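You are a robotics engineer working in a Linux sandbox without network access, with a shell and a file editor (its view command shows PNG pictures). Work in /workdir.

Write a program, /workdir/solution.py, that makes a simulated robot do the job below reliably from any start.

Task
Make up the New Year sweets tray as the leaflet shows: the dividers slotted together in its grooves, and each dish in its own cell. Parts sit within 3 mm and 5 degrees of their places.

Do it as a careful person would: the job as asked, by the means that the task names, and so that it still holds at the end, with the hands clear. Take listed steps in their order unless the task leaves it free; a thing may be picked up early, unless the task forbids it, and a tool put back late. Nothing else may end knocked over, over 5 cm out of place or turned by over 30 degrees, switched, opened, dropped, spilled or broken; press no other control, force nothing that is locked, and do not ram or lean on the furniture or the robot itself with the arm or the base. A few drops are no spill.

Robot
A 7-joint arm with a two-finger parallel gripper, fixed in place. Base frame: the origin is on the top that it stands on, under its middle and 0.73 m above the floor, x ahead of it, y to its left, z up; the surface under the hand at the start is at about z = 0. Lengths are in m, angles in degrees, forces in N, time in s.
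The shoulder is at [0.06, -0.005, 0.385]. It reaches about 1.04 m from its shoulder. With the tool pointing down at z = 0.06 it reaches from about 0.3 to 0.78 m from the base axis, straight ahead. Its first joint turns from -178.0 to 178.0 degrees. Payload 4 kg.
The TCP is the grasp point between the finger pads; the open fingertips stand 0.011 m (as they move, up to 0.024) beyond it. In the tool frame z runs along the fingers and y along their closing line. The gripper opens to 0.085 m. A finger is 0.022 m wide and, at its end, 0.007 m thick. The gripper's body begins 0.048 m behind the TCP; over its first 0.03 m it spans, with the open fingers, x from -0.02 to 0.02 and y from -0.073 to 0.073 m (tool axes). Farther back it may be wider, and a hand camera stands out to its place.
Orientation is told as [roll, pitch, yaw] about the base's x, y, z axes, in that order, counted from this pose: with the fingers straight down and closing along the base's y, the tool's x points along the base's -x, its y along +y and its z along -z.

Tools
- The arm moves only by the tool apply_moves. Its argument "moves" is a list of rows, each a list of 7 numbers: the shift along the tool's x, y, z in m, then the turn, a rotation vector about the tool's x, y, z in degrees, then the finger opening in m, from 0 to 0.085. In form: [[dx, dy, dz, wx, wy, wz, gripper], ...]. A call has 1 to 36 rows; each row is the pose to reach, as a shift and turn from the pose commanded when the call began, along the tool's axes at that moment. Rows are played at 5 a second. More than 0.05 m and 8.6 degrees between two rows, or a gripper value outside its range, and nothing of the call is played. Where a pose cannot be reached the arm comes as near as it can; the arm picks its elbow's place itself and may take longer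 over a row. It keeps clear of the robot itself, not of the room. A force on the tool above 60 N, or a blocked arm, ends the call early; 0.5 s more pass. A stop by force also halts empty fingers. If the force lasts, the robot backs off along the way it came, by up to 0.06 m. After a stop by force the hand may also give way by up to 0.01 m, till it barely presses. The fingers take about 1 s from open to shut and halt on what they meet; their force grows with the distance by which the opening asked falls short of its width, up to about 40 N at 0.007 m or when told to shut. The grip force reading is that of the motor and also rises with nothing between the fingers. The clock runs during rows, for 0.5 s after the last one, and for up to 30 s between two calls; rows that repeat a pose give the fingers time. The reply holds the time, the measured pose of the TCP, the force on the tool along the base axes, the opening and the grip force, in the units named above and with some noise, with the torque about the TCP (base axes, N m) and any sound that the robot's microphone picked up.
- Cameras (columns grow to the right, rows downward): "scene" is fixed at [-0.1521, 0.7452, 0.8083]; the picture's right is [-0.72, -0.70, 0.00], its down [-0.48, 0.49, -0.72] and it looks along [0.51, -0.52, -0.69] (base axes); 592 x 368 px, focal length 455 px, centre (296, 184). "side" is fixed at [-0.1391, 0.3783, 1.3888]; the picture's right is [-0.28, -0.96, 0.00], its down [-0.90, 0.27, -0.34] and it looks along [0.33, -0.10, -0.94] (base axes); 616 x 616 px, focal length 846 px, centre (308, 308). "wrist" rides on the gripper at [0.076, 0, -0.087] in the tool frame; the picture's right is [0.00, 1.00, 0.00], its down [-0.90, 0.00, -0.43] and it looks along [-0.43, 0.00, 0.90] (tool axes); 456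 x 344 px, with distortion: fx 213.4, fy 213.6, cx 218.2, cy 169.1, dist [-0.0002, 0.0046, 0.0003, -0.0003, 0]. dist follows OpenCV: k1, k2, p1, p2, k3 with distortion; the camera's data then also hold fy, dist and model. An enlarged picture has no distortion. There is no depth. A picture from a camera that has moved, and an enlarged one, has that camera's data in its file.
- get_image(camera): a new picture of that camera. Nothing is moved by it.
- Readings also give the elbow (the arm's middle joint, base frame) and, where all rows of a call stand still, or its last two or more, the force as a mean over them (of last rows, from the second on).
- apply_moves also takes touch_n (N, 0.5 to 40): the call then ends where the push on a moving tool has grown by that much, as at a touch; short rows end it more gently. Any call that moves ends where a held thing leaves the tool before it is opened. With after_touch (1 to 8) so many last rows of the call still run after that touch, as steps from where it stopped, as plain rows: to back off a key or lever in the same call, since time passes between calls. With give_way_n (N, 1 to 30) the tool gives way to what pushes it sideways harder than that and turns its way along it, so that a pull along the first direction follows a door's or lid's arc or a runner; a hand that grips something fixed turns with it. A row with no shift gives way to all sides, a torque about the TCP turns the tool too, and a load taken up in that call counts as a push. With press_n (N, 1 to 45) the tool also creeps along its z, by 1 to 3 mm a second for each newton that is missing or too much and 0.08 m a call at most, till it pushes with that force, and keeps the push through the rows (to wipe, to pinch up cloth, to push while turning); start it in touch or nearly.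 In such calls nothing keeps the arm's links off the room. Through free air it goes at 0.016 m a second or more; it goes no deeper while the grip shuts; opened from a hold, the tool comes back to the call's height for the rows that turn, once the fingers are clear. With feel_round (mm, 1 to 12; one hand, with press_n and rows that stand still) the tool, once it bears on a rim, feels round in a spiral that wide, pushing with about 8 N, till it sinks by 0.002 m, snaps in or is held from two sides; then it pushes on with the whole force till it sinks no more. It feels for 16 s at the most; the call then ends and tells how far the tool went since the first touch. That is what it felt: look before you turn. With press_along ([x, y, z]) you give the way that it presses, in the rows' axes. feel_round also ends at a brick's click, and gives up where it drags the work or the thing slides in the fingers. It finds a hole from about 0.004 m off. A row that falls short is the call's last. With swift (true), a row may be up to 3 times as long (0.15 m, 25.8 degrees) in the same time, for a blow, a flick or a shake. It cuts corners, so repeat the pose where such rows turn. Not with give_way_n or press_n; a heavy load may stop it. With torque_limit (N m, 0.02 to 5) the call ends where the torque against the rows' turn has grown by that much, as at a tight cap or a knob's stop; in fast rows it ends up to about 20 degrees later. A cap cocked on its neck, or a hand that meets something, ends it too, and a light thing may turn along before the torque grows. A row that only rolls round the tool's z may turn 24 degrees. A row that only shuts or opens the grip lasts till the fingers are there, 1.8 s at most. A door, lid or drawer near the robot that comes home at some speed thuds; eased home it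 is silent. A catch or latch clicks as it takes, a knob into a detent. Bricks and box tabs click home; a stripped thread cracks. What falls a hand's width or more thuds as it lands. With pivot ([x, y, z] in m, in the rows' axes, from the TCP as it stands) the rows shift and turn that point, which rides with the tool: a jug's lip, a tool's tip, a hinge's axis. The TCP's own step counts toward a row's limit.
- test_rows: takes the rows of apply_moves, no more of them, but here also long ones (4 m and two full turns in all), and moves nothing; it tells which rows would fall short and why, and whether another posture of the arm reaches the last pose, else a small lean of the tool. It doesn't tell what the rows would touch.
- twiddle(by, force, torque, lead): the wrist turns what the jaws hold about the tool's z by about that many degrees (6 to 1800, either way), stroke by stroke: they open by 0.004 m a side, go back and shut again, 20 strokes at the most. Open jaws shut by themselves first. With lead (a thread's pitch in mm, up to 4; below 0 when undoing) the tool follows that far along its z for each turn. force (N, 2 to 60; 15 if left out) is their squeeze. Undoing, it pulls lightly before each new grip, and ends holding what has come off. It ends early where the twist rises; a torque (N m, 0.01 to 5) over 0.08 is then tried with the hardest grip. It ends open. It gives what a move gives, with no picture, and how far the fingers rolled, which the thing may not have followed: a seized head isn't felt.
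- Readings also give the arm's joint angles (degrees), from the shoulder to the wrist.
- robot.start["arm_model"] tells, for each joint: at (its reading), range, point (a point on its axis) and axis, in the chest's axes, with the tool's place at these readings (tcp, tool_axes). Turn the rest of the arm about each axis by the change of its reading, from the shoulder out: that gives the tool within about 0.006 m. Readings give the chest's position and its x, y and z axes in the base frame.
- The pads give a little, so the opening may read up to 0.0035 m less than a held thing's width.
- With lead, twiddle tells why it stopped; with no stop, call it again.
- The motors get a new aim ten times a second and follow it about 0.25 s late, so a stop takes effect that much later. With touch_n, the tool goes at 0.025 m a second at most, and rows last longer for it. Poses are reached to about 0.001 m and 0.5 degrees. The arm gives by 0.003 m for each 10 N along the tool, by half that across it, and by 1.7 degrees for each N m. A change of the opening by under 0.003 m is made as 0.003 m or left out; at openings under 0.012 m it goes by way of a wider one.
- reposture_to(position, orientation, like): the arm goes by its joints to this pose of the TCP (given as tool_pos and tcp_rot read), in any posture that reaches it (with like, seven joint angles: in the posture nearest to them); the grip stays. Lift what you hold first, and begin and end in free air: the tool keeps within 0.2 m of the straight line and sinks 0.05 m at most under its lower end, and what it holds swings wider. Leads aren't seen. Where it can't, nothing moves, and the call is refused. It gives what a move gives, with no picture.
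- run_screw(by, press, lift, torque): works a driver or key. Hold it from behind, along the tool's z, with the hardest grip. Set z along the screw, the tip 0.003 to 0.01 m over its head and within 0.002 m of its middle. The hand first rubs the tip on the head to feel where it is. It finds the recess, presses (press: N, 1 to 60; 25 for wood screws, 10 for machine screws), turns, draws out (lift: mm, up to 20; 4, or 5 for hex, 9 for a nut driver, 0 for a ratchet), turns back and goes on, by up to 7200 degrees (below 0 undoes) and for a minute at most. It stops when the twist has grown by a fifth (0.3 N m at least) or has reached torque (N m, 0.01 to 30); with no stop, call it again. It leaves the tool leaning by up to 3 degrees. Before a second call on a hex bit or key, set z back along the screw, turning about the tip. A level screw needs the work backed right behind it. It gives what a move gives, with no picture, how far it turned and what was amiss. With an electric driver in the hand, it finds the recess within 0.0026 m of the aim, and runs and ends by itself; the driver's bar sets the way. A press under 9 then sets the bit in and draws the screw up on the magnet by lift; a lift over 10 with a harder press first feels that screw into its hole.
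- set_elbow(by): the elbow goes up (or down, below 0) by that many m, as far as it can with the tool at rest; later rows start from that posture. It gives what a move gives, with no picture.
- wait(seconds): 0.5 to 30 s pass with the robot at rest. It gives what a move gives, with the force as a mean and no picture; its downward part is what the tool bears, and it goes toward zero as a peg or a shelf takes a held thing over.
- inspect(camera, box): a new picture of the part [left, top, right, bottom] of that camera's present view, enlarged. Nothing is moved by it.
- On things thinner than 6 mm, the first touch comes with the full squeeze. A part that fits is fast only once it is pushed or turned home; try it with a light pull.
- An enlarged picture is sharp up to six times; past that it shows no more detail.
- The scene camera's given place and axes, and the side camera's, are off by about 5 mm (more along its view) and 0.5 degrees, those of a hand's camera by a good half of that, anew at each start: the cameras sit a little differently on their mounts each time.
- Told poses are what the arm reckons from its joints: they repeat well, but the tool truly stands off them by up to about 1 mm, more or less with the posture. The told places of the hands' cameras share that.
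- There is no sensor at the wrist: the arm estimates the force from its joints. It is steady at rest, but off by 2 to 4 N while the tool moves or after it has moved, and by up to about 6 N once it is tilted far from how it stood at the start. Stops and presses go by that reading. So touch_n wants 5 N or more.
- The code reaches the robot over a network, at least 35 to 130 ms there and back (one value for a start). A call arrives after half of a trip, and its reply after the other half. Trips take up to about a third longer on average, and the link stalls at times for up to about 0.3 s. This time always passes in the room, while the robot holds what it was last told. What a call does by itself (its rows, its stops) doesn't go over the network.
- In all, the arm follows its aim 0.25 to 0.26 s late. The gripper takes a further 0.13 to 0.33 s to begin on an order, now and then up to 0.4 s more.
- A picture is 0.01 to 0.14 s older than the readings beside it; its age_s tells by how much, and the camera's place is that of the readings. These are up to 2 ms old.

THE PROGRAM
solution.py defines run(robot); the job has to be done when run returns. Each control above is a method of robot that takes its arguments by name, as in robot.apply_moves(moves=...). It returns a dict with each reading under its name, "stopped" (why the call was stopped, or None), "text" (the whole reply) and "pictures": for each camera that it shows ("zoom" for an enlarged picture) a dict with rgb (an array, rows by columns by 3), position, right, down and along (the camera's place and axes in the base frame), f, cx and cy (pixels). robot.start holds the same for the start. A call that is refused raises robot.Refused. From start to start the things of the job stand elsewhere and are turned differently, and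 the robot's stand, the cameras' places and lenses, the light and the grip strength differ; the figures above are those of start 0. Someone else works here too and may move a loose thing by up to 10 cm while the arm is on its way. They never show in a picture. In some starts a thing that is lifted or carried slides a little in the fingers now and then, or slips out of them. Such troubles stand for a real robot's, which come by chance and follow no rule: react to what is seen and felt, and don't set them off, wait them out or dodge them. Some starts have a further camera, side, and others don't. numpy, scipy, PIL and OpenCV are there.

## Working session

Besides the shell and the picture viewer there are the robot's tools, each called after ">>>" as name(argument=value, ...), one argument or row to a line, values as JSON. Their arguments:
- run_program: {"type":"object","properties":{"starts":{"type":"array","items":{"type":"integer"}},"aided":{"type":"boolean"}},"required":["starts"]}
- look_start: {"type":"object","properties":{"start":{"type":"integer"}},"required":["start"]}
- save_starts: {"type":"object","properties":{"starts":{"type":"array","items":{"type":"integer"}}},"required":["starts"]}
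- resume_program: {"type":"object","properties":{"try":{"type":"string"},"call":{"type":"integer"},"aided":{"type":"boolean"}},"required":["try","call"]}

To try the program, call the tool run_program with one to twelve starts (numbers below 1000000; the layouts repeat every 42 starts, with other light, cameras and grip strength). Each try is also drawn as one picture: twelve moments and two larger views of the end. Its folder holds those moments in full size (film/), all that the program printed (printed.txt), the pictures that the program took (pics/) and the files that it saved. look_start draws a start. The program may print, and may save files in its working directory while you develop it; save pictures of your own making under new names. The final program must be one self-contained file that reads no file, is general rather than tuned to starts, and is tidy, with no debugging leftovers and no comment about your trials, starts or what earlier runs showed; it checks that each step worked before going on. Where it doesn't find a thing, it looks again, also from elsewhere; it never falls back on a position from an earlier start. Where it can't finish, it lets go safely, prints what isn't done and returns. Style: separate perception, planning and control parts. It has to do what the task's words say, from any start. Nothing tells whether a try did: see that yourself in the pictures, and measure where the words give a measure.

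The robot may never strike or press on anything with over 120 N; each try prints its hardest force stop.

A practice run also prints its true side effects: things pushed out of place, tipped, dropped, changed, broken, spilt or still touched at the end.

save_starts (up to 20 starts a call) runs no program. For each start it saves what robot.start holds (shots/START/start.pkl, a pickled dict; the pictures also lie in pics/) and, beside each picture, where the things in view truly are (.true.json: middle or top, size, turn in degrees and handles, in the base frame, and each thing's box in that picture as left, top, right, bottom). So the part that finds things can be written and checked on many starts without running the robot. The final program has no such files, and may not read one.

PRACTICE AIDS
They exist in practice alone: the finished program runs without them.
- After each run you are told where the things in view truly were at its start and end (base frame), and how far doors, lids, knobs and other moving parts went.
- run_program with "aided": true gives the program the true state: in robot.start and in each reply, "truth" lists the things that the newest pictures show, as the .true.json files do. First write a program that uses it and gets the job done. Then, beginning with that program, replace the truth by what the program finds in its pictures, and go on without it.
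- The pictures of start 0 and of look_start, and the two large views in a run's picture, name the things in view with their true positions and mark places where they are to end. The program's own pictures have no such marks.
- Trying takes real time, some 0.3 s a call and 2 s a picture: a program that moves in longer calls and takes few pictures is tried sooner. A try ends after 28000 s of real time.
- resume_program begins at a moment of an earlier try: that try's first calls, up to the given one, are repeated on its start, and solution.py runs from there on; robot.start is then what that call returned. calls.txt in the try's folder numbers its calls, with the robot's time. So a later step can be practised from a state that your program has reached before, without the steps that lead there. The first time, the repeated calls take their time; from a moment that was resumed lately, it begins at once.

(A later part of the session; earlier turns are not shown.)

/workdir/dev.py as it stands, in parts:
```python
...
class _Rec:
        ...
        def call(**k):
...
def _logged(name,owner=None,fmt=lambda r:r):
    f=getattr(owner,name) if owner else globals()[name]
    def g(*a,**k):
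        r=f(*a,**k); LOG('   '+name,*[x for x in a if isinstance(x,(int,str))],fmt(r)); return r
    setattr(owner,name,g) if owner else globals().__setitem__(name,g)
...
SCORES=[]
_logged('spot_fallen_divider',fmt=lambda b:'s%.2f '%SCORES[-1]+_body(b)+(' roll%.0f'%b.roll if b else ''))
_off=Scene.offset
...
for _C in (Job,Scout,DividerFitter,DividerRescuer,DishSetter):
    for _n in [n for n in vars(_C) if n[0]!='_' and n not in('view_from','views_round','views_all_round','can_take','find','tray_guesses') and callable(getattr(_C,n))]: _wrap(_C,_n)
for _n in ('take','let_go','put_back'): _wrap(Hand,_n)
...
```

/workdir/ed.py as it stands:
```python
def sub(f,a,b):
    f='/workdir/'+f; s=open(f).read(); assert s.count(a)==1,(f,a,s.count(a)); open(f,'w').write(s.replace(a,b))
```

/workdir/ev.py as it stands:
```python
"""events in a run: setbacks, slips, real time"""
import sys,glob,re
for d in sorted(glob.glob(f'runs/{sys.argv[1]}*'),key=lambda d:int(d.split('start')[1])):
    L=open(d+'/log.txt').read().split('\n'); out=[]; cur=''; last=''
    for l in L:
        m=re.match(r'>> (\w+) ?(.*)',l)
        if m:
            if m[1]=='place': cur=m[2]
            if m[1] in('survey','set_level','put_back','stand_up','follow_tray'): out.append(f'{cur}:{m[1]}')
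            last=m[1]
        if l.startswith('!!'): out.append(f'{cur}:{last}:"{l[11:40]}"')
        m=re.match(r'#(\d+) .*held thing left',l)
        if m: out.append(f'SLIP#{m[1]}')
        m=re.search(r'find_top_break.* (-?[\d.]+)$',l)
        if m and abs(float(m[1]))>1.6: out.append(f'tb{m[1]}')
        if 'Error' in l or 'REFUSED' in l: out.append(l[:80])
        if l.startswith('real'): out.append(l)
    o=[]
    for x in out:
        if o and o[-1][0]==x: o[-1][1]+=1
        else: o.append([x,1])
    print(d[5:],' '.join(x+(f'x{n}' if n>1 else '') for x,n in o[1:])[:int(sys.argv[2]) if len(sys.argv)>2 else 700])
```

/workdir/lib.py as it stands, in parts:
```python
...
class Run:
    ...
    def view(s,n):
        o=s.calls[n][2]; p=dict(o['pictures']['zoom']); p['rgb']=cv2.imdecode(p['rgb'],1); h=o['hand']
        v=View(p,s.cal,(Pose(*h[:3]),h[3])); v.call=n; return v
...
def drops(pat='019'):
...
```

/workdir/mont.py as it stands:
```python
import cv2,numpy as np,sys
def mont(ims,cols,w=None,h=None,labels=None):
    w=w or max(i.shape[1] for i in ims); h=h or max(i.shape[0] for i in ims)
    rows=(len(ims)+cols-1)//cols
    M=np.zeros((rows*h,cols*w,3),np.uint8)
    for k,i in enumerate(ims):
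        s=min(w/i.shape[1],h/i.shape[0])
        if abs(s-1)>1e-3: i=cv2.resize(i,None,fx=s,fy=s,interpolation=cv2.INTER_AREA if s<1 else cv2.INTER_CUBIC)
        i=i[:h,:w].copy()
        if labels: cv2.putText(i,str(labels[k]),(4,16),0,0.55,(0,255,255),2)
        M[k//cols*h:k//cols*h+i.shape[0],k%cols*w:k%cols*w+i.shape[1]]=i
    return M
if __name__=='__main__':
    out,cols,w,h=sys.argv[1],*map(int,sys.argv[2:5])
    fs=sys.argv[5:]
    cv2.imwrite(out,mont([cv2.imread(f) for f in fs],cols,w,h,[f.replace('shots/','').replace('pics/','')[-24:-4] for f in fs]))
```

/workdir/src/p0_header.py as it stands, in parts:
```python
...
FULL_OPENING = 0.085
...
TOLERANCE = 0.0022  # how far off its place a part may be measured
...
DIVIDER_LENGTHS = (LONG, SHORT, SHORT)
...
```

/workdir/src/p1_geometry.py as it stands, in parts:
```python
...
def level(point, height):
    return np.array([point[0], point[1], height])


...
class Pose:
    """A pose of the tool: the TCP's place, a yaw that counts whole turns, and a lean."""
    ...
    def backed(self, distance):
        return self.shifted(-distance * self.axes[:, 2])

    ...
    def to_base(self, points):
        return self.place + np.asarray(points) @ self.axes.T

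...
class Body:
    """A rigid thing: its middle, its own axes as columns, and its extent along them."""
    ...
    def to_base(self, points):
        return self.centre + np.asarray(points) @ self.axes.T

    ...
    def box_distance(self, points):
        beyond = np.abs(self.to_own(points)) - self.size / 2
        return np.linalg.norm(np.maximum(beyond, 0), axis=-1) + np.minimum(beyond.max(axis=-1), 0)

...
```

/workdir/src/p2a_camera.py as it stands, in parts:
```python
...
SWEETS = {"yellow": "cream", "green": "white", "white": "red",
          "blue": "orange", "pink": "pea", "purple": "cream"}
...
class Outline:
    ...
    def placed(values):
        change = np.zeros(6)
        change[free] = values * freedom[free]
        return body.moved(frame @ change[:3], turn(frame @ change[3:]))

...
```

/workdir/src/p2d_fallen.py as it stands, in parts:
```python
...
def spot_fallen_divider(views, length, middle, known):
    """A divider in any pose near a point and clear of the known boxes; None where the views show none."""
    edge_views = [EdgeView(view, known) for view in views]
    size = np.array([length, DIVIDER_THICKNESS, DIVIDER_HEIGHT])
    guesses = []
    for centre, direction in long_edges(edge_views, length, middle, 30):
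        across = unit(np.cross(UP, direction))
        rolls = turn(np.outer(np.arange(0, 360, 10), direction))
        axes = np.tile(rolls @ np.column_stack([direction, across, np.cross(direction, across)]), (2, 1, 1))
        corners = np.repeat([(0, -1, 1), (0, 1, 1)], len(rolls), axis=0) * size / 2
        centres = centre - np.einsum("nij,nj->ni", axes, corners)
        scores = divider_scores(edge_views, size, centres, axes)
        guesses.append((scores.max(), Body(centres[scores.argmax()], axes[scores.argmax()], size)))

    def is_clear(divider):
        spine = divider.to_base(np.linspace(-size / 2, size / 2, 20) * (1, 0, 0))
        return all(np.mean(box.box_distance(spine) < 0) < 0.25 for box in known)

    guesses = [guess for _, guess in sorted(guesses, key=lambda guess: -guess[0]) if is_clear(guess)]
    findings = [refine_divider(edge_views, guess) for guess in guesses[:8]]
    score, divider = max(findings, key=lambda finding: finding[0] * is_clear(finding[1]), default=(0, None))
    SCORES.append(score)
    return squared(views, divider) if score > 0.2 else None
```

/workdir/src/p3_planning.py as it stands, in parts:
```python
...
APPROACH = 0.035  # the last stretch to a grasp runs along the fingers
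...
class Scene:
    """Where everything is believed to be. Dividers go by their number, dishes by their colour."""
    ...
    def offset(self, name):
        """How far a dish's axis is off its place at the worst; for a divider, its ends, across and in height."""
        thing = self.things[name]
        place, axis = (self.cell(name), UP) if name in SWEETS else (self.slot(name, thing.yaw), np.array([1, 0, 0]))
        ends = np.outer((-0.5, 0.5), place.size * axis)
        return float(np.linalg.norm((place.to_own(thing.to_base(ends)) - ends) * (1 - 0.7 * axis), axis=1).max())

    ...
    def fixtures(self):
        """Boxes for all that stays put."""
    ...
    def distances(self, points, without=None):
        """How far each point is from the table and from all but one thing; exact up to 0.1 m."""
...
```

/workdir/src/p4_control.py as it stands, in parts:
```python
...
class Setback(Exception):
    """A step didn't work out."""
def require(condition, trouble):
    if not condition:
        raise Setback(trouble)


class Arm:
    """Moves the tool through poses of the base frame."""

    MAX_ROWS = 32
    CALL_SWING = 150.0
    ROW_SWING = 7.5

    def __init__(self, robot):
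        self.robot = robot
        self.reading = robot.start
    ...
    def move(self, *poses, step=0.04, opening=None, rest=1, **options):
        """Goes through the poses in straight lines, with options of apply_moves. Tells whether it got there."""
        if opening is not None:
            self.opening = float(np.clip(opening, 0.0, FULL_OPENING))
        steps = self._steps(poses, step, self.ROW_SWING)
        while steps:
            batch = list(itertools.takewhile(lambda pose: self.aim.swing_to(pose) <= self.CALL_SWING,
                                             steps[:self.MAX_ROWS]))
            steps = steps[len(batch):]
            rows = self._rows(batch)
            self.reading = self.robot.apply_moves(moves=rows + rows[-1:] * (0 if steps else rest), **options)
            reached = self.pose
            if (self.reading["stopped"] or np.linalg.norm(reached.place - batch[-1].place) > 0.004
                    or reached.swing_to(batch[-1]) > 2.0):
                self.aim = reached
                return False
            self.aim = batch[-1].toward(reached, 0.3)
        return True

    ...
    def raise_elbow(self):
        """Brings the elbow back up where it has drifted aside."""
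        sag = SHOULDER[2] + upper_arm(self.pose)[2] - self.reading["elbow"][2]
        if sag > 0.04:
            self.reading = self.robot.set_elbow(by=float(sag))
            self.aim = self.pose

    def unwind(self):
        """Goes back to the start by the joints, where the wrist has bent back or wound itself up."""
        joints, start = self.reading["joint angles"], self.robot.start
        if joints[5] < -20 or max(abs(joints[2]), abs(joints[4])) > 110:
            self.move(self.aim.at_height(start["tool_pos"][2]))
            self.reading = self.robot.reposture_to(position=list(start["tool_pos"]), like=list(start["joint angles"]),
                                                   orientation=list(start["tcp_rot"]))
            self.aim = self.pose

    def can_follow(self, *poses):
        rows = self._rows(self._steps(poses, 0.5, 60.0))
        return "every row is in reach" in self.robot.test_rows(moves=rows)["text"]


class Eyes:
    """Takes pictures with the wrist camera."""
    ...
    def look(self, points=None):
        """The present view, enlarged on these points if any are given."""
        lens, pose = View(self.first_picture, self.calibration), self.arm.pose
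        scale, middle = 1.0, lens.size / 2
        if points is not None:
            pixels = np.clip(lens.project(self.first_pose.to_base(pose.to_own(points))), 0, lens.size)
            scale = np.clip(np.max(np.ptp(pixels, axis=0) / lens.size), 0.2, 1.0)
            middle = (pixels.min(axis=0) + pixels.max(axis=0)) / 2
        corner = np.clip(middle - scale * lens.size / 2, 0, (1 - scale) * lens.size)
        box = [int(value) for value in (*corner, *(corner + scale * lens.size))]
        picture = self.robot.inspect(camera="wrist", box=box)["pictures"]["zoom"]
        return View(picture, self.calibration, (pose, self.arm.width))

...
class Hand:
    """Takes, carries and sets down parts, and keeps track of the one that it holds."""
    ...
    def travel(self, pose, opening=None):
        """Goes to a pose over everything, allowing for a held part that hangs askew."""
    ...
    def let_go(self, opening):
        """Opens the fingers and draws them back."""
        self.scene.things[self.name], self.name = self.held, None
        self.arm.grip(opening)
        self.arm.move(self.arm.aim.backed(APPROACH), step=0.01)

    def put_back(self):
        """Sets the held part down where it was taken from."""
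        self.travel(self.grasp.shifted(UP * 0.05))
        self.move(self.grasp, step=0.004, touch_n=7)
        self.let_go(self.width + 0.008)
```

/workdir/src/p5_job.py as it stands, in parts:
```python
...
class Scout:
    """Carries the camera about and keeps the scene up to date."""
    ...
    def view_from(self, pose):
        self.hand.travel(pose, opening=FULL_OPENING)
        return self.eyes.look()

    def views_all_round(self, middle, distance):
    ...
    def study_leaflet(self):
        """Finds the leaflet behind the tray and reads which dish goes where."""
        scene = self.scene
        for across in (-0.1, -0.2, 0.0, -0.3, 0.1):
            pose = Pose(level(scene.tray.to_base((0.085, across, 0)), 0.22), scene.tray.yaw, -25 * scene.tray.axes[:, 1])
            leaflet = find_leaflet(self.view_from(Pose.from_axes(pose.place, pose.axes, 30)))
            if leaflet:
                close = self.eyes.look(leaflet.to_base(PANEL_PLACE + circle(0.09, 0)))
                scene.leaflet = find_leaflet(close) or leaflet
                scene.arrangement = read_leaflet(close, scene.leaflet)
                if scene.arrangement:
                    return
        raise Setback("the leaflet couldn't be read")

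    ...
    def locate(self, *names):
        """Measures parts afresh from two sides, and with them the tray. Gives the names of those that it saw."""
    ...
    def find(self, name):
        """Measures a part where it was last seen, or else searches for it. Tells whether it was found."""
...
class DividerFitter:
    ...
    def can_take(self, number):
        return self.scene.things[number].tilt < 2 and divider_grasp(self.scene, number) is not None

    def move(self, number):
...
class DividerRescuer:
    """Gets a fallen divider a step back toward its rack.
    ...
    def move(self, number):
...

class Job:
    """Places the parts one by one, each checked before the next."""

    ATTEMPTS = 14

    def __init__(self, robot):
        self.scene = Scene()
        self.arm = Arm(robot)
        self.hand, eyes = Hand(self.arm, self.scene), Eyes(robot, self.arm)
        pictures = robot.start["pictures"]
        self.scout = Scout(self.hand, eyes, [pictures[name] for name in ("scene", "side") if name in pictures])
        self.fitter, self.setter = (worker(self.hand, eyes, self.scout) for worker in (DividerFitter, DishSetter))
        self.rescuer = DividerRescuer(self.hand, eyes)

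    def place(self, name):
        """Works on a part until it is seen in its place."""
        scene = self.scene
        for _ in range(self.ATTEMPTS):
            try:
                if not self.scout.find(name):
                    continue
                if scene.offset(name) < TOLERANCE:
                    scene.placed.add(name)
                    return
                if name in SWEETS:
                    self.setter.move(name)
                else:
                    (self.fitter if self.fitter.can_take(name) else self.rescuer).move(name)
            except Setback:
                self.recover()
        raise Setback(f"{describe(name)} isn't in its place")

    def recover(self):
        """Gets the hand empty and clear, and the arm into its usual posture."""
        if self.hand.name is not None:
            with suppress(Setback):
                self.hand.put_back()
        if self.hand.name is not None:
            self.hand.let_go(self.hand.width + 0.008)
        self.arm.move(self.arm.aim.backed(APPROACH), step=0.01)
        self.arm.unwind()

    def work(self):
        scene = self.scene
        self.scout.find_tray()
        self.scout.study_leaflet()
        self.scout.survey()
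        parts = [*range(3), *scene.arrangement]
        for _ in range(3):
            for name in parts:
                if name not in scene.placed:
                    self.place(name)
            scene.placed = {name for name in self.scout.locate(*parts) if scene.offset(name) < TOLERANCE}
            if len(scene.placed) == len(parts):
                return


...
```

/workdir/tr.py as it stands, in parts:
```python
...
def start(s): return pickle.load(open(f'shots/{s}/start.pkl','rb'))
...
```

```bash
cd /workdir && cat > t27.py <<'EOF'
from lib import *
import lib
lib.SCORES=[]
res=pickle.load(open('/tmp/res019.pkl','rb')); prev=None; out=[]
for r,number,last,ns,sc,T in drops('019'):
    if r.name!=prev: extra={}; prev=r.name
    views=[r.view(n) for n in ns]
    extra[number]=Body(*res[r.name,number])
    known=sc.fixtures()+[b for k,b in {**sc.things,**extra}.items() if k not in SWEETS]
    d=spot_fallen_divider(views,last.size[0],level(last.centre,.03),known)
    out.append('%s/%d %.2f'%(r.name[9:],number,lib.SCORES[-1])+('' if d is None else str((d.centre*1e3).round())+'y%.0f r%.0f'%(d.yaw,d.roll)))
print(', '.join(out))
EOF
python3 t27.py
```

```text
0/0 0.21[253. 141.  39.]y90 r-150, 0/1 0.18, 0/2 0.21[264. 169.  57.]y116 r-140, 1/0 0.28[363. 244. -22.]y89 r-0, 1/1 0.21[267. 209.  55.]y124 r49, 1/2 0.20[349. 298.  52.]y-98 r38, 2/0 0.22[234. 283.  15.]y69 r-132, 2/1 0.20, 2/2 0.26[250. 288.  37.]y-90 r-30, 3/1 0.16, 3/0 0.19, 3/2 0.19, 6/0 0.26[364. 338.  32.]y90 r59, 6/1 0.39[301. 298.  48.]y-89 r-90, 6/2 0.19, 8/1 0.18, 8/0 0.21[252. 284.  31.]y131 r-120, 8/2 0.21[271. 205.  63.]y121 r47, 9/0 0.11, 9/1 0.19, 9/2 0.23[354. 313.  53.]y-100 r90, 12/0 0.24[253. 295.  36.]y90 r-138, 12/1 0.30[387. 258.  57.]y-88 r90, 12/2 0.33[388. 258.  57.]y92 r-90
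```

```bash
cd /workdir && cat > t28.py <<'EOF'
from lib import *
import lib
lib.SCORES=[]
def plaus(sc,d,number):
    pts=d.to_base(np.array(list(itertools.product(np.linspace(-1,1,41),(-1,1),(-1,0,1))))*d.size/2)
    g=sc.distances(pts,without=number)
    near=pts[g<.004][:,:2]
    sup=-cv2.pointPolygonTest(cv2.convexHull((near*1e3).astype(np.float32)),tuple(float(v) for v in d.centre[:2]*1e3),True) if len(near) else 99
    return 'pen%.0f/%.0f%% sup%.0f'%(-g.min()*1e3,100*np.mean(g<-.003),sup)
res=pickle.load(open('/tmp/res019.pkl','rb')); prev=None; out=[]
for r,number,last,ns,sc,T in drops('019'):
    if r.name!=prev: extra={}; prev=r.name
    views=[r.view(n) for n in ns]
    extra[number]=Body(*res[r.name,number]); sc.things.update(extra)
    known=sc.fixtures()+[b for k,b in sc.things.items() if k not in SWEETS]
    d=spot_fallen_divider(views,last.size[0],level(last.centre,.03),known)
    print(r.name[9:],number,'true',plaus(sc,extra[number],number),'| false %.2f'%lib.SCORES[-1],d and plaus(sc,d,9))
EOF
python3 t28.py
```

```text
0 0 true pen-1/0% sup-15 | false 0.21 pen3/1% sup-10
0 1 true pen6/4% sup-3 | false 0.18 None
0 2 true pen1/0% sup-3 | false 0.21 pen9/9% sup21
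1 0 true pen2/0% sup-15 | false 0.28 pen39/100% sup-3
1 1 true pen2/0% sup-3 | false 0.21 pen9/11% sup20
1 2 true pen2/0% sup-15 | false 0.20 pen12/13% sup13
2 0 true pen2/0% sup-14 | false 0.22 pen37/45% sup-13
2 1 true pen0/0% sup-15 | false 0.20 None
2 2 true pen-0/0% sup-2 | false 0.26 pen2/0% sup-2
3 1 true pen1/0% sup-3 | false 0.16 None
3 0 true pen1/0% sup-2 | false 0.19 None
3 2 true pen1/0% sup-3 | false 0.19 None
6 0 true pen-0/0% sup-3 | false 0.26 pen3/2% sup-14
6 1 true pen2/0% sup-15 | false 0.39 pen2/0% sup-15
6 2 true pen0/0% sup-2 | false 0.19 None
8 1 true pen0/0% sup-15 | false 0.18 None
8 0 true pen0/0% sup-0 | false 0.21 pen34/31% sup2
8 2 true pen-0/0% sup-3 | false 0.21 pen8/4% sup31
9 0 true pen2/0% sup-0 | false 0.11 None
9 1 true pen-1/0% sup-3 | false 0.19 None
9 2 true pen-0/0% sup-3 | false 0.23 pen8/7% sup32
12 0 true pen-1/0% sup-2 | false 0.24 pen4/4% sup-12
12 1 true pen1/0% sup-15 | false 0.30 pen2/0% sup-0
12 2 true pen2/0% sup-15 | false 0.33 pen0/0% sup-0
```

```bash
cd /workdir && python3 - <<'EOF'
from ed import sub
C='src/p4_control.py'; J='src/p5_job.py'
sub(C,'''class Arm:
    """Moves the tool''','''def call(robot, control, **arguments):
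    """Uses one of the robot's controls; a refusal is a setback."""
    try:
        return getattr(robot, control)(**arguments)
    except robot.Refused as refusal:
        raise Setback(f"the robot refused a step ({refusal})") from refusal


class Arm:
    """Moves the tool''')
sub(C,'''self.reading = self.robot.apply_moves(moves=rows + rows[-1:] * (0 if steps else rest), **options)''',
 '''self.reading = call(self.robot, "apply_moves", moves=rows + rows[-1:] * (0 if steps else rest), **options)''')
sub(C,'''self.robot.set_elbow(by=float(sag))''','''call(self.robot, "set_elbow", by=float(sag))''')
sub(C,'''            self.reading = self.robot.reposture_to(position=list(start["tool_pos"]), like=list(start["joint angles"]),
                                                   orientation=list(start["tcp_rot"]))
''','''            self.reading = call(self.robot, "reposture_to", position=list(start["tool_pos"]),
                                orientation=list(start["tcp_rot"]), like=list(start["joint angles"]))
''')
sub(C,'''self.robot.test_rows(moves=rows)''','''call(self.robot, "test_rows", moves=rows)''')
sub(C,'''self.robot.inspect(camera="wrist", box=box)''','''call(self.robot, "inspect", camera="wrist", box=box)''')
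sub(J,'''        self.hand.travel(pose, opening=FULL_OPENING)
        return self.eyes.look()
''','''        """The view from this pose, or from wherever the arm gets on the way."""
        try:
            self.hand.travel(pose, opening=FULL_OPENING)
        except Setback:
            self.hand.arm.unwind()
        return self.eyes.look()
''')
sub(J,'''            pose = Pose(level(scene.tray.to_base((0.085, across, 0)), 0.22), scene.tray.yaw, -25 * scene.tray.axes[:, 1])
''','''            place = level(scene.tray.to_base((0.085, across, 0)), 0.22)
            pose = Pose(place, scene.tray.yaw, -25 * scene.tray.axes[:, 1])
''')
s=open(J).read(); i=s.index('class Job:')
s=s[:i]+'''class Job:
    """Places the parts one by one, each checked before the next: the long divider, the short ones, the dishes."""

    MOVES, RETRIES, ROUNDS = 8, 6, 3

    def __init__(self, robot):
        self.scene = Scene()
        self.arm = Arm(robot)
        self.hand, eyes = Hand(self.arm, self.scene), Eyes(robot, self.arm)
        pictures = robot.start["pictures"]
        self.scout = Scout(self.hand, eyes, [pictures[name] for name in ("scene", "side") if name in pictures])
        self.fitter, self.setter = (worker(self.hand, eyes, self.scout) for worker in (DividerFitter, DishSetter))
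        self.rescuer = DividerRescuer(self.hand, eyes)

    def unplaced(self):
        parts = [*range(len(DIVIDER_LENGTHS)), *(self.scene.arrangement or SWEETS)]
        return [name for name in parts if name not in self.scene.placed]

    def work(self):
        for step in (self.scout.find_tray, self.scout.study_leaflet, self.scout.survey):
            self.persist(step)
        for _ in range(self.ROUNDS):
            for name in self.unplaced():
                self.place(name)
            self.persist(self.check_all)
            if not self.unplaced():
                return
        raise Setback("the last check wasn't passed")

    def place(self, name):
        """Works on a part until it is seen in its place."""
        for _ in range(self.MOVES):
            self.persist(partial(self.advance, name))
            if name in self.scene.placed:
                return
        raise Setback(f"{describe(name)} wouldn't go into its place")

    def advance(self, name):
        """Measures a part and, unless it is in its place, moves it toward that place."""
        require(self.scout.find(name), f"{describe(name)} wasn't found")
        if self.scene.offset(name) < TOLERANCE:
            self.scene.placed.add(name)
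        elif name in SWEETS:
            self.setter.move(name)
        else:
            (self.fitter if self.fitter.can_take(name) else self.rescuer).move(name)

    def check_all(self):
        """Measures all parts once more, since setting one down may have shifted another."""
        scene = self.scene
        scene.placed = {name for name in self.scout.locate(*scene.placed) if scene.offset(name) < TOLERANCE}

    def persist(self, step):
        """Does a step, and tries it anew after each setback."""
        for _ in range(self.RETRIES - 1):
            try:
                return step()
            except Setback:
                self.recover()
        return step()

    def recover(self):
        """Gets the hand empty and clear, and the arm into its usual posture."""
        if self.hand.name is not None:
            with suppress(Setback):
                self.hand.put_back()
        if self.hand.name is not None:
            self.hand.let_go(self.hand.width + 0.008)
        self.arm.move(self.arm.aim.backed(APPROACH), step=0.01)
        self.arm.unwind()


def describe(name):
    if name in SWEETS:
        return f"the {name} dish"
    return ("the long divider", "the left short divider", "the right short divider")[name]


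def run(robot):
    job = Job(robot)
    try:
        job.work()
    except Setback as trouble:
        with suppress(Setback):
            job.recover()
        print(f"Stopped: {trouble}. Not done: {', '.join(map(describe, job.unplaced())) or 'the last check'}.")
    else:
        print("The dividers and the dishes are in their places.")
'''
open(J,'w').write(s)
sub('src/p2d_fallen.py','''        return all(np.mean(box.box_distance(spine) < 0) < 0.25 for box in known)''','''        return divider.centre[2] > 0 and all(np.mean(box.box_distance(spine) < 0) < 0.25 for box in known)''')
sub('src/p2d_fallen.py','''    SCORES.append(score)
''','')
sub('dev.py','''_logged('spot_fallen_divider',''','''_refine=refine_divider
def refine_divider(*a,**k):
    r=_refine(*a,**k); SCORES.append(r[0]); return r
SCORES.append(0)
_logged('spot_fallen_divider',''')
sub('dev.py',"""'s%.2f '%SCORES[-1]""","""'s%.2f '%max(SCORES[-8:])""")
sub('dev.py',"'can_take','find','tray_guesses')","'can_take','find','tray_guesses','unplaced','persist')")
sub('ev.py',"('survey','set_level','put_back','stand_up','follow_tray')","('survey','put_back','search_divider','stand_in_rack','lay_across_tray','drag','check_all','find_tray')")
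EOF
./build.sh && awk 'length>120' src/p*.py
```

```text
2025 solution.py
```

>>> run_program(
  starts=[0,1,10,11,13,23,24,27,4,29],
  aided=true,
)

```text
start 0: the program ran to its end; ended at 266 s after 132 calls; force stops 0; side effects: none; picture: runs/020_start0/film.png
truly, at the start (base frame, m): long divider middle [0.44, 0.145, 0.031], turned -90.0 degrees; short divider middle [0.37, -0.075, 0.031], turned 0.0 degrees; short divider middle [0.37, -0.135, 0.031], turned 0.0 degrees; yellow sweets dish middle [0.399, 0.599, 0.027], turned -175.0 degrees; green sweets dish middle [0.356, -0.19, 0.034], turned -56.0 degrees; white sweets dish middle [0.304, 0.368, 0.034], turned -36.0 degrees; blue sweets dish middle [0.306, 0.463, 0.034], turned 161.0 degrees; pink sweets dish middle [0.435, 0.362, 0.034], turned 143.0 degrees; purple sweets dish middle [0.315, 0.563, 0.034], turned -163.0 degrees; sweets tray leaflet middle [0.594, 0.142, 0.133], turned -90.0 degrees; lacquer sweets tray middle [0.313, 0.145, 0.033], turned -90.0 degrees; sweets board middle [0.325, 0.145, 0.013], turned -90.0 degrees
truly, at the end (base frame, m): long divider middle [0.313, 0.145, 0.039], turned -90.0 degrees; short divider middle [0.313, 0.182, 0.039], turned 0.0 degrees; short divider middle [0.37, -0.135, 0.031], turned 0.0 degrees; yellow sweets dish middle [0.399, 0.599, 0.027], turned -175.0 degrees; green sweets dish middle [0.356, -0.19, 0.034], turned -56.0 degrees; white sweets dish middle [0.304, 0.368, 0.034], turned -36.0 degrees; blue sweets dish middle [0.306, 0.463, 0.034], turned 161.0 degrees; pink sweets dish middle [0.435, 0.362, 0.034], turned 143.0 degrees; purple sweets dish middle [0.315, 0.563, 0.034], turned -163.0 degrees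; sweets tray leaflet middle [0.594, 0.142, 0.133], turned -90.0 degrees; lacquer sweets tray middle [0.313, 0.145, 0.033], turned -90.0 degrees; sweets board middle [0.325, 0.145, 0.013], turned -90.0 degrees
Stopped: there is no room to take it. Not done: the right short divider, the yellow dish, the green dish, the white dish, the blue dish, the pink dish, the purple dish.

start 1: the program ran to its end; ended at 477 s after 286 calls; force stops 0; side effects: none; picture: runs/020_start1/film.png
truly, at the start (base frame, m): long divider middle [0.44, 0.245, 0.031], turned -90.0 degrees; short divider middle [0.37, 0.025, 0.031], turned 0.0 degrees; short divider middle [0.37, -0.035, 0.031], turned 0.0 degrees; yellow sweets dish middle [0.314, 0.658, 0.034], turned 40.0 degrees; green sweets dish middle [0.346, -0.093, 0.034], turned -95.0 degrees; white sweets dish middle [0.34, 0.44, 0.034], turned -90.0 degrees; blue sweets dish middle [0.429, 0.65, 0.034], turned -167.0 degrees; pink sweets dish middle [0.43, 0.44, 0.034], turned -90.0 degrees; purple sweets dish middle [0.34, 0.53, 0.034], turned -90.0 degrees; sweets tray leaflet middle [0.591, 0.254, 0.133], turned -90.0 degrees
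truly, at the end (base frame, m): long divider middle [0.313, 0.245, 0.039], turned -90.0 degrees; short divider middle [0.314, 0.282, 0.039], turned 0.0 degrees; short divider middle [0.313, 0.207, 0.039], turned 0.0 degrees; yellow sweets dish middle [0.351, 0.32, 0.046], turned 25.0 degrees; green sweets dish middle [0.35, 0.244, 0.046], turned -35.0 degrees; white sweets dish middle [0.349, 0.169, 0.046], turned -90.0 degrees; blue sweets dish middle [0.276, 0.321, 0.046], turned 178.0 degrees; pink sweets dish middle [0.276, 0.244, 0.046], turned -90.0 degrees; purple sweets dish middle [0.276, 0.17, 0.046], turned -104.0 degrees; lacquer sweets tray middle [0.313, 0.245, 0.033], turned -90.0 degrees; sweets board middle [0.325, 0.245, 0.013], turned -90.0 degrees; sweets tray leaflet middle [0.591, 0.254, 0.133], turned -90.0 degrees
truly, parts that move: herb spinner crank turns from 0 (shut) to 360 (open) degrees: -0 at the start, -0 to -0 on the way, -0 at the end
The dividers and the dishes are in their places.

start 10: the program ran to its end; ended at 555 s after 336 calls; force stops 0; side effects: none; picture: runs/020_start10/film.png
truly, at the start (base frame, m): long divider middle [0.44, 0.245, 0.031], turned -90.0 degrees; short divider middle [0.37, 0.025, 0.031], turned 0.0 degrees; short divider middle [0.37, -0.035, 0.031], turned 0.0 degrees; yellow sweets dish middle [0.43, 0.53, 0.034], turned -90.0 degrees; green sweets dish middle [0.44, -0.157, 0.034], turned -174.0 degrees; white sweets dish middle [0.34, 0.44, 0.034], turned -90.0 degrees; blue sweets dish middle [0.361, 0.626, 0.034], turned -82.0 degrees; pink sweets dish middle [0.43, 0.44, 0.034], turned -90.0 degrees; purple sweets dish middle [0.34, 0.53, 0.034], turned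 -90.0 degrees; lacquer sweets tray middle [0.313, 0.245, 0.033], turned -90.0 degrees; sweets board middle [0.325, 0.245, 0.013], turned -90.0 degrees; sweets tray leaflet middle [0.59, 0.245, 0.133], turned -90.0 degrees
truly, at the end (base frame, m): long divider middle [0.313, 0.245, 0.039], turned -90.0 degrees; short divider middle [0.314, 0.282, 0.039], turned 0.0 degrees; short divider middle [0.313, 0.208, 0.039], turned 0.0 degrees; yellow sweets dish middle [0.351, 0.321, 0.046], turned -90.0 degrees; green sweets dish middle [0.351, 0.245, 0.046], turned -124.0 degrees; white sweets dish middle [0.351, 0.171, 0.046], turned -90.0 degrees; blue sweets dish middle [0.275, 0.32, 0.046], turned -96.0 degrees; pink sweets dish middle [0.276, 0.245, 0.046], turned -90.0 degrees; purple sweets dish middle [0.277, 0.17, 0.046], turned -105.0 degrees; lacquer sweets tray middle [0.313, 0.245, 0.033], turned -90.0 degrees; sweets board middle [0.325, 0.245, 0.013], turned -90.0 degrees; sweets tray leaflet middle [0.59, 0.245, 0.133], turned -90.0 degrees
truly, parts that move: herb spinner crank turns from 0 (shut) to 360 (open) degrees: -0 at the start, -0 to -0 on the way, -0 at the end
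The dividers and the dishes are in their places.

start 11: the program ran to its end; ended at 644 s after 364 calls; force stops 0; side effects: none; picture: runs/020_start11/film.png
truly, at the start (base frame, m): long divider middle [0.44, 0.195, 0.031], turned -90.0 degrees; short divider middle [0.37, -0.025, 0.031], turned 0.0 degrees; short divider middle [0.37, -0.085, 0.031], turned 0.0 degrees; yellow sweets dish middle [0.448, 0.469, 0.034], turned -90.0 degrees; green sweets dish middle [0.382, -0.211, 0.034], turned 71.0 degrees; white sweets dish middle [0.319, 0.409, 0.034], turned 1.0 degrees; blue sweets dish middle [0.413, 0.645, 0.028], turned -85.0 degrees; pink sweets dish middle [0.42, 0.374, 0.034], turned -77.0 degrees; purple sweets dish middle [0.315, 0.555, 0.034], turned 84.0 degrees; lacquer sweets tray middle [0.313, 0.195, 0.033], turned -90.0 degrees; sweets board middle [0.325, 0.195, 0.013], turned -90.0 degrees; sweets tray leaflet middle [0.59, 0.195, 0.133], turned -90.0 degrees
truly, at the end (base frame, m): long divider middle [0.313, 0.195, 0.039], turned -90.0 degrees; short divider middle [0.313, 0.233, 0.039], turned 0.0 degrees; short divider middle [0.313, 0.157, 0.039], turned 0.0 degrees; yellow sweets dish middle [0.349, 0.271, 0.046], turned -91.0 degrees; green sweets dish middle [0.35, 0.195, 0.046], turned 71.0 degrees; white sweets dish middle [0.35, 0.12, 0.046], turned 1.0 degrees; blue sweets dish middle [0.275, 0.269, 0.046], turned -61.0 degrees; pink sweets dish middle [0.276, 0.196, 0.046], turned -78.0 degrees; purple sweets dish middle [0.276, 0.121, 0.046], turned 92.0 degrees; lacquer sweets tray middle [0.313, 0.195, 0.033], turned -90.0 degrees; sweets board middle [0.325, 0.195, 0.013], turned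 -90.0 degrees; sweets tray leaflet middle [0.59, 0.195, 0.133], turned -90.0 degrees
The dividers and the dishes are in their places.

start 13: the program ran to its end; ended at 572 s after 305 calls; force stops 0; side effects: none; picture: runs/020_start13/film.png
truly, at the start (base frame, m): long divider middle [0.44, 0.245, 0.031], turned -90.0 degrees; short divider middle [0.37, 0.025, 0.031], turned 0.0 degrees; short divider middle [0.37, -0.035, 0.031], turned 0.0 degrees; yellow sweets dish middle [0.398, 0.571, 0.034], turned -26.0 degrees; green sweets dish middle [0.313, -0.132, 0.034], turned -10.0 degrees; white sweets dish middle [0.34, 0.44, 0.034], turned -90.0 degrees; blue sweets dish middle [0.399, 0.695, 0.028], turned 149.0 degrees; pink sweets dish middle [0.43, 0.44, 0.034], turned -90.0 degrees; purple sweets dish middle [0.316, 0.542, 0.034], turned 176.0 degrees; lacquer sweets tray middle [0.313, 0.245, 0.033], turned -90.0 degrees
truly, at the end (base frame, m): long divider middle [0.313, 0.245, 0.039], turned -90.0 degrees; short divider middle [0.313, 0.283, 0.039], turned 0.0 degrees; short divider middle [0.313, 0.207, 0.039], turned 0.0 degrees; yellow sweets dish middle [0.384, 0.603, 0.04], turned 14.0 degrees; green sweets dish middle [0.313, -0.132, 0.034], turned -10.0 degrees; white sweets dish middle [0.34, 0.44, 0.034], turned -90.0 degrees; blue sweets dish middle [0.399, 0.696, 0.028], turned 149.0 degrees; pink sweets dish middle [0.43, 0.44, 0.034], turned -90.0 degrees; purple sweets dish middle [0.316, 0.542, 0.034], turned 176.0 degrees; lacquer sweets tray middle [0.313, 0.245, 0.033], turned -90.0 degrees; kumquat middle [0.26, 0.93, 0.105], turned -93.0 degrees; sweets board middle [0.325, 0.245, 0.013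], turned -90.0 degrees; sweets tray leaflet middle [0.59, 0.245, 0.133], turned -90.0 degrees; lime middle [0.18, 0.93, 0.111], turned -80.0 degrees
Stopped: it isn't where it was. Not done: the yellow dish, the green dish, the white dish, the blue dish, the pink dish, the purple dish.

start 23: the program ran to its end; ended at 270 s after 130 calls; force stops 0; side effects: none; picture: runs/020_start23/film.png
truly, at the start (base frame, m): long divider middle [0.44, 0.145, 0.031], turned -90.0 degrees; short divider middle [0.37, -0.075, 0.031], turned 0.0 degrees; short divider middle [0.37, -0.135, 0.031], turned 0.0 degrees; yellow sweets dish middle [0.327, 0.529, 0.034], turned -65.0 degrees; green sweets dish middle [0.449, -0.267, 0.034], turned 87.0 degrees; white sweets dish middle [0.34, 0.34, 0.034], turned -90.0 degrees; blue sweets dish middle [0.447, 0.505, 0.034], turned 50.0 degrees; pink sweets dish middle [0.43, 0.34, 0.034], turned -90.0 degrees; purple sweets dish middle [0.34, 0.43, 0.034], turned -90.0 degrees; lacquer sweets tray middle [0.313, 0.145, 0.033], turned -90.0 degrees; sweets board middle [0.325, 0.145, 0.013], turned -90.0 degrees
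truly, at the end (base frame, m): long divider middle [0.313, 0.145, 0.039], turned -90.0 degrees; short divider middle [0.313, 0.182, 0.039], turned 0.0 degrees; short divider middle [0.37, -0.135, 0.031], turned 0.0 degrees; yellow sweets dish middle [0.327, 0.529, 0.034], turned -65.0 degrees; green sweets dish middle [0.449, -0.267, 0.034], turned 87.0 degrees; white sweets dish middle [0.34, 0.34, 0.034], turned -90.0 degrees; blue sweets dish middle [0.447, 0.505, 0.034], turned 50.0 degrees; pink sweets dish middle [0.43, 0.34, 0.034], turned -90.0 degrees; purple sweets dish middle [0.34, 0.43, 0.034], turned -90.0 degrees; sweets tray leaflet middle [0.59, 0.145, 0.133], turned -90.0 degrees; lacquer sweets tray middle [0.313, 0.145, 0.033], turned -90.0 degrees; sweets board middle [0.325, 0.145, 0.013], turned -90.0 degrees
truly, parts that move: herb spinner crank turns from 0 (shut) to 360 (open) degrees: -0 at the start, -0 to -0 on the way, -0 at the end
Stopped: there is no room to take it. Not done: the right short divider, the yellow dish, the green dish, the white dish, the blue dish, the pink dish, the purple dish.

start 24: the program ran to its end; ended at 391 s after 210 calls; force stops 0; side effects: none; picture: runs/020_start24/film.png
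truly, at the start (base frame, m): long divider middle [0.44, 0.345, 0.031], turned -90.0 degrees; short divider middle [0.37, 0.125, 0.031], turned 0.0 degrees; short divider middle [0.37, 0.065, 0.031], turned 0.0 degrees; yellow sweets dish middle [0.44, 0.798, 0.027], turned 100.0 degrees; green sweets dish middle [0.436, -0.051, 0.034], turned -33.0 degrees; white sweets dish middle [0.369, 0.551, 0.034], turned 154.0 degrees; blue sweets dish middle [0.442, 0.681, 0.034], turned 65.0 degrees; pink sweets dish middle [0.449, 0.524, 0.034], turned -176.0 degrees; purple sweets dish middle [0.355, 0.669, 0.034], turned 93.0 degrees; lacquer sweets tray middle [0.313, 0.345, 0.033], turned -90.0 degrees; sweets board middle [0.325, 0.345, 0.013], turned -90.0 degrees; sweets tray leaflet middle [0.59, 0.345, 0.133], turned -90.0 degrees
truly, at the end (base frame, m): long divider middle [0.313, 0.345, 0.039], turned -90.0 degrees; short divider middle [0.313, 0.382, 0.039], turned 0.0 degrees; short divider middle [0.314, 0.307, 0.039], turned 0.0 degrees; yellow sweets dish middle [0.193, 0.59, 0.04], turned -147.0 degrees; green sweets dish middle [0.436, -0.051, 0.034], turned -33.0 degrees; white sweets dish middle [0.369, 0.551, 0.034], turned 154.0 degrees; blue sweets dish middle [0.442, 0.681, 0.034], turned 65.0 degrees; pink sweets dish middle [0.449, 0.524, 0.034], turned -176.0 degrees; purple sweets dish middle [0.355, 0.669, 0.034], turned 94.0 degrees; lacquer sweets tray middle [0.313, 0.345, 0.033], turned -90.0 degrees; sweets board middle [0.325, 0.345, 0.013], turned -90.0 degrees
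truly, parts that move: herb spinner crank turns from 0 (shut) to 360 (open) degrees: -0 at the start, -0 to -0 on the way, -0 at the end
Stopped: it isn't where it was. Not done: the yellow dish, the green dish, the white dish, the blue dish, the pink dish, the purple dish.

start 27: the program ran to its end; ended at 570 s after 332 calls; force stops 0; side effects: none; picture: runs/020_start27/film.png
truly, at the start (base frame, m): long divider middle [0.44, 0.295, 0.031], turned -90.0 degrees; short divider middle [0.37, 0.075, 0.031], turned 0.0 degrees; short divider middle [0.37, 0.015, 0.031], turned 0.0 degrees; yellow sweets dish middle [0.43, 0.559, 0.034], turned 68.0 degrees; green sweets dish middle [0.342, -0.188, 0.027], turned 180.0 degrees; white sweets dish middle [0.34, 0.49, 0.034], turned -90.0 degrees; blue sweets dish middle [0.41, 0.67, 0.034], turned -90.0 degrees; pink sweets dish middle [0.437, 0.467, 0.034], turned 6.0 degrees; purple sweets dish middle [0.329, 0.664, 0.034], turned -134.0 degrees; lacquer sweets tray middle [0.313, 0.295, 0.033], turned -90.0 degrees; sweets board middle [0.325, 0.295, 0.013], turned -90.0 degrees; sweets tray leaflet middle [0.59, 0.295, 0.133], turned -90.0 degrees
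truly, at the end (base frame, m): long divider middle [0.313, 0.295, 0.039], turned -90.0 degrees; short divider middle [0.313, 0.333, 0.039], turned 0.0 degrees; short divider middle [0.313, 0.257, 0.039], turned 0.0 degrees; yellow sweets dish middle [0.352, 0.37, 0.046], turned 56.0 degrees; green sweets dish middle [0.351, 0.294, 0.046], turned 166.0 degrees; white sweets dish middle [0.351, 0.219, 0.046], turned -105.0 degrees; blue sweets dish middle [0.276, 0.37, 0.046], turned -89.0 degrees; pink sweets dish middle [0.277, 0.295, 0.046], turned 7.0 degrees; purple sweets dish middle [0.277, 0.22, 0.046], turned -149.0 degrees; lacquer sweets tray middle [0.313, 0.295, 0.033], turned -90.0 degrees; sweets board middle [0.325, 0.295, 0.013], turned -90.0 degrees; sweets tray leaflet middle [0.59, 0.295, 0.133], turned -90.0 degrees
The dividers and the dishes are in their places.

start 4: the program ran to its end; ended at 595 s after 350 calls; force stops 0; side effects: none; picture: runs/020_start4/film.png
truly, at the start (base frame, m): long divider middle [0.44, 0.245, 0.031], turned -90.0 degrees; short divider middle [0.37, 0.025, 0.031], turned 0.0 degrees; short divider middle [0.37, -0.035, 0.031], turned 0.0 degrees; yellow sweets dish middle [0.43, 0.53, 0.034], turned -90.0 degrees; green sweets dish middle [0.42, -0.181, 0.034], turned -17.0 degrees; white sweets dish middle [0.34, 0.44, 0.034], turned -90.0 degrees; blue sweets dish middle [0.349, 0.729, 0.027], turned 4.0 degrees; pink sweets dish middle [0.43, 0.44, 0.034], turned -90.0 degrees; purple sweets dish middle [0.312, 0.586, 0.034], turned 167.0 degrees; sweets tray leaflet middle [0.59, 0.245, 0.133], turned -90.0 degrees; lacquer sweets tray middle [0.313, 0.245, 0.033], turned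 -90.0 degrees; sweets board middle [0.325, 0.245, 0.013], turned -90.0 degrees
truly, at the end (base frame, m): long divider middle [0.313, 0.245, 0.039], turned -90.0 degrees; short divider middle [0.313, 0.283, 0.039], turned 0.0 degrees; short divider middle [0.313, 0.207, 0.039], turned 0.0 degrees; yellow sweets dish middle [0.351, 0.32, 0.046], turned -89.0 degrees; green sweets dish middle [0.35, 0.244, 0.046], turned 43.0 degrees; white sweets dish middle [0.351, 0.17, 0.046], turned -90.0 degrees; blue sweets dish middle [0.275, 0.32, 0.046], turned -34.0 degrees; pink sweets dish middle [0.277, 0.245, 0.046], turned -89.0 degrees; purple sweets dish middle [0.276, 0.17, 0.046], turned 147.0 degrees; lacquer sweets tray middle [0.313, 0.245, 0.033], turned -90.0 degrees; sweets board middle [0.325, 0.245, 0.013], turned -90.0 degrees; sweets tray leaflet middle [0.59, 0.245, 0.133], turned -90.0 degrees
The dividers and the dishes are in their places.

start 29: the program ran to its end; ended at 560 s after 307 calls; force stops 0; side effects: none; picture: runs/020_start29/film.png
truly, at the start (base frame, m): long divider middle [0.44, 0.245, 0.031], turned -90.0 degrees; short divider middle [0.37, 0.025, 0.031], turned 0.0 degrees; short divider middle [0.37, -0.035, 0.031], turned 0.0 degrees; yellow sweets dish middle [0.336, 0.642, 0.034], turned 26.0 degrees; green sweets dish middle [0.301, -0.236, 0.027], turned -5.0 degrees; white sweets dish middle [0.34, 0.44, 0.034], turned -90.0 degrees; blue sweets dish middle [0.43, 0.636, 0.034], turned 148.0 degrees; pink sweets dish middle [0.43, 0.44, 0.034], turned -90.0 degrees; purple sweets dish middle [0.34, 0.53, 0.034], turned -90.0 degrees; lacquer sweets tray middle [0.313, 0.245,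 0.033], turned -90.0 degrees; sweets board middle [0.325, 0.245, 0.013], turned -90.0 degrees
truly, at the end (base frame, m): long divider middle [0.313, 0.245, 0.039], turned -90.0 degrees; short divider middle [0.313, 0.282, 0.039], turned 0.0 degrees; short divider middle [0.314, 0.207, 0.039], turned 0.0 degrees; yellow sweets dish middle [0.351, 0.32, 0.046], turned 11.0 degrees; green sweets dish middle [0.351, 0.244, 0.046], turned 102.0 degrees; white sweets dish middle [0.351, 0.169, 0.046], turned -90.0 degrees; blue sweets dish middle [0.275, 0.32, 0.046], turned 133.0 degrees; pink sweets dish middle [0.276, 0.245, 0.046], turned -90.0 degrees; purple sweets dish middle [0.277, 0.169, 0.046], turned -105.0 degrees; lacquer sweets tray middle [0.313, 0.245, 0.033], turned -90.0 degrees; sweets board middle [0.325, 0.245, 0.013], turned -90.0 degrees; sweets tray leaflet middle [0.59, 0.245, 0.133], turned -90.0 degrees
The dividers and the dishes are in their places.
```

```bash
cd /workdir && python3 ev.py 020; cat lg.sh; grep -n -A28 ">> place 2" runs/020_start0/log.txt | cut -c1-220
```

```text
020_start0 :survey 2:drag 2:drag:"there is no room to take it" 2:drag 2:drag:"there is no room to take it" 2:drag 2:drag:"there is no room to take it" 2:drag 2:drag:"there is no room to take it" 2:drag 2:drag:"there is no room to take it" 2:drag 2:drag:"there is no room to take it" real 385 cpu 56
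020_start1 :survey purple:check_all real 619 cpu 26
020_start4 :survey purple:pick:"it isn't where it was" purple:survey purple:check_all real 764 cpu 33
020_start10 :survey SLIP#152 green:take:"it slipped out of the fingers" SLIP#167 green:take:"it slipped out of the fingers" green:survey purple:check_all real 712 cpu 35
020_start11 :survey 2:survey SLIP#278 purple:take:"it slipped out of the fingers" purple:survey purple:check_all real 821 cpu 41
020_start13 :survey 0:put_back 2:put_back SLIP#146 2:take:"it slipped out of the fingers" 2:search_divider 2:put_back SLIP#233 yellow:take:"it slipped out of the fingers" yellow:survey yellow:pick:"it isn't where it was"x5 real 710 cpu 31
020_start23 :survey 2:drag 2:drag:"there is no room to take it" 2:drag 2:drag:"there is no room to take it" 2:drag 2:drag:"there is no room to take it" 2:drag 2:drag:"there is no room to take it" 2:drag 2:drag:"there is no room to take it" 2:drag 2:drag:"there is no room to take it" real 387 cpu 61
020_start24 :survey SLIP#147 yellow:take:"it slipped out of the fingers" yellow:pick:"it isn't where it was"x5 real 500 cpu 23
020_start27 :survey yellow:pick:"it isn't where it was" yellow:survey purple:check_all real 747 cpu 37
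020_start29 :survey green:locate:"the way was blocked" purple:check_all real 710 cpu 29
#!/bin/sh
# lg.sh RUN PATTERN N : N lines of the log from the first match
grep -v -E '^#[0-9]+ insp $|look_along' runs/$1/log.txt | grep -m1 -A$3 -E "$2" | sed -e 's/divider_contours/div/; s/tray_contours/tray/; s/stopped in row/row/; s/the commanded pose is now the measured one//' | cut -c1-${4:-170}
151:>> place 2
152->> advance 2
153->> locate 2
154-#85 t164 n11 [507.0 19.6 201.7] [-0.1,0.0,-44.8] F[0,0,0] w85.2/0  
155-#86 insp  
156-#87 insp  
157-#88 t169 n24 [507.1 19.6 201.5] [-0.1,0.0,167.1] F[0,1,0] w85.2/0  
158-#89 t171 n7 [506.9 20.4 202.2] [0.2,0.0,135.4] F[0,0,1] w85.2/0  
159-#90 insp  
160-#91 insp  
161-   fit fit_divider divider_contours share 0.62 d[0.1 -3.0 -17.0] [510.3 20.0 14.0] y89.73 t0.2@-91 err[140.3 155.0 -17.0] true y0 t0
162-   offset 2 184.94
163->> move 2
164->> drag 2
165-!! SETBACK there is no room to take it
166->> recover
167-#92 t180 n5 [506.8 20.0 237.6] [0.1,0.0,135.5] F[-1,0,0] w85.2/0  
168->> advance 2
169->> locate 2
170-#93 t182 n5 [510.4 20.5 185.1] [-0.1,-0.1,135.5] F[0,1,1] w85.2/0  
171-#94 insp  
172-#95 insp  
173-#96 t187 n21 [510.4 19.7 185.2] [0.0,0.0,-74.8] F[0,0,0] w85.2/0  
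174-#97 t189 n6 [510.4 20.1 185.2] [0.0,-0.1,-44.8] F[0,0,0] w85.2/0  
175-#98 insp  
176-#99 insp  
177-   fit fit_divider divider_contours share 0.63 d[8.6 -0.1 -0.8] [510.4 28.6 13.3] y89.77 t0.1@90 err[140.4 163.6 -17.7] true y0 t0
178-   offset 2 177.47
179->> move 2
```

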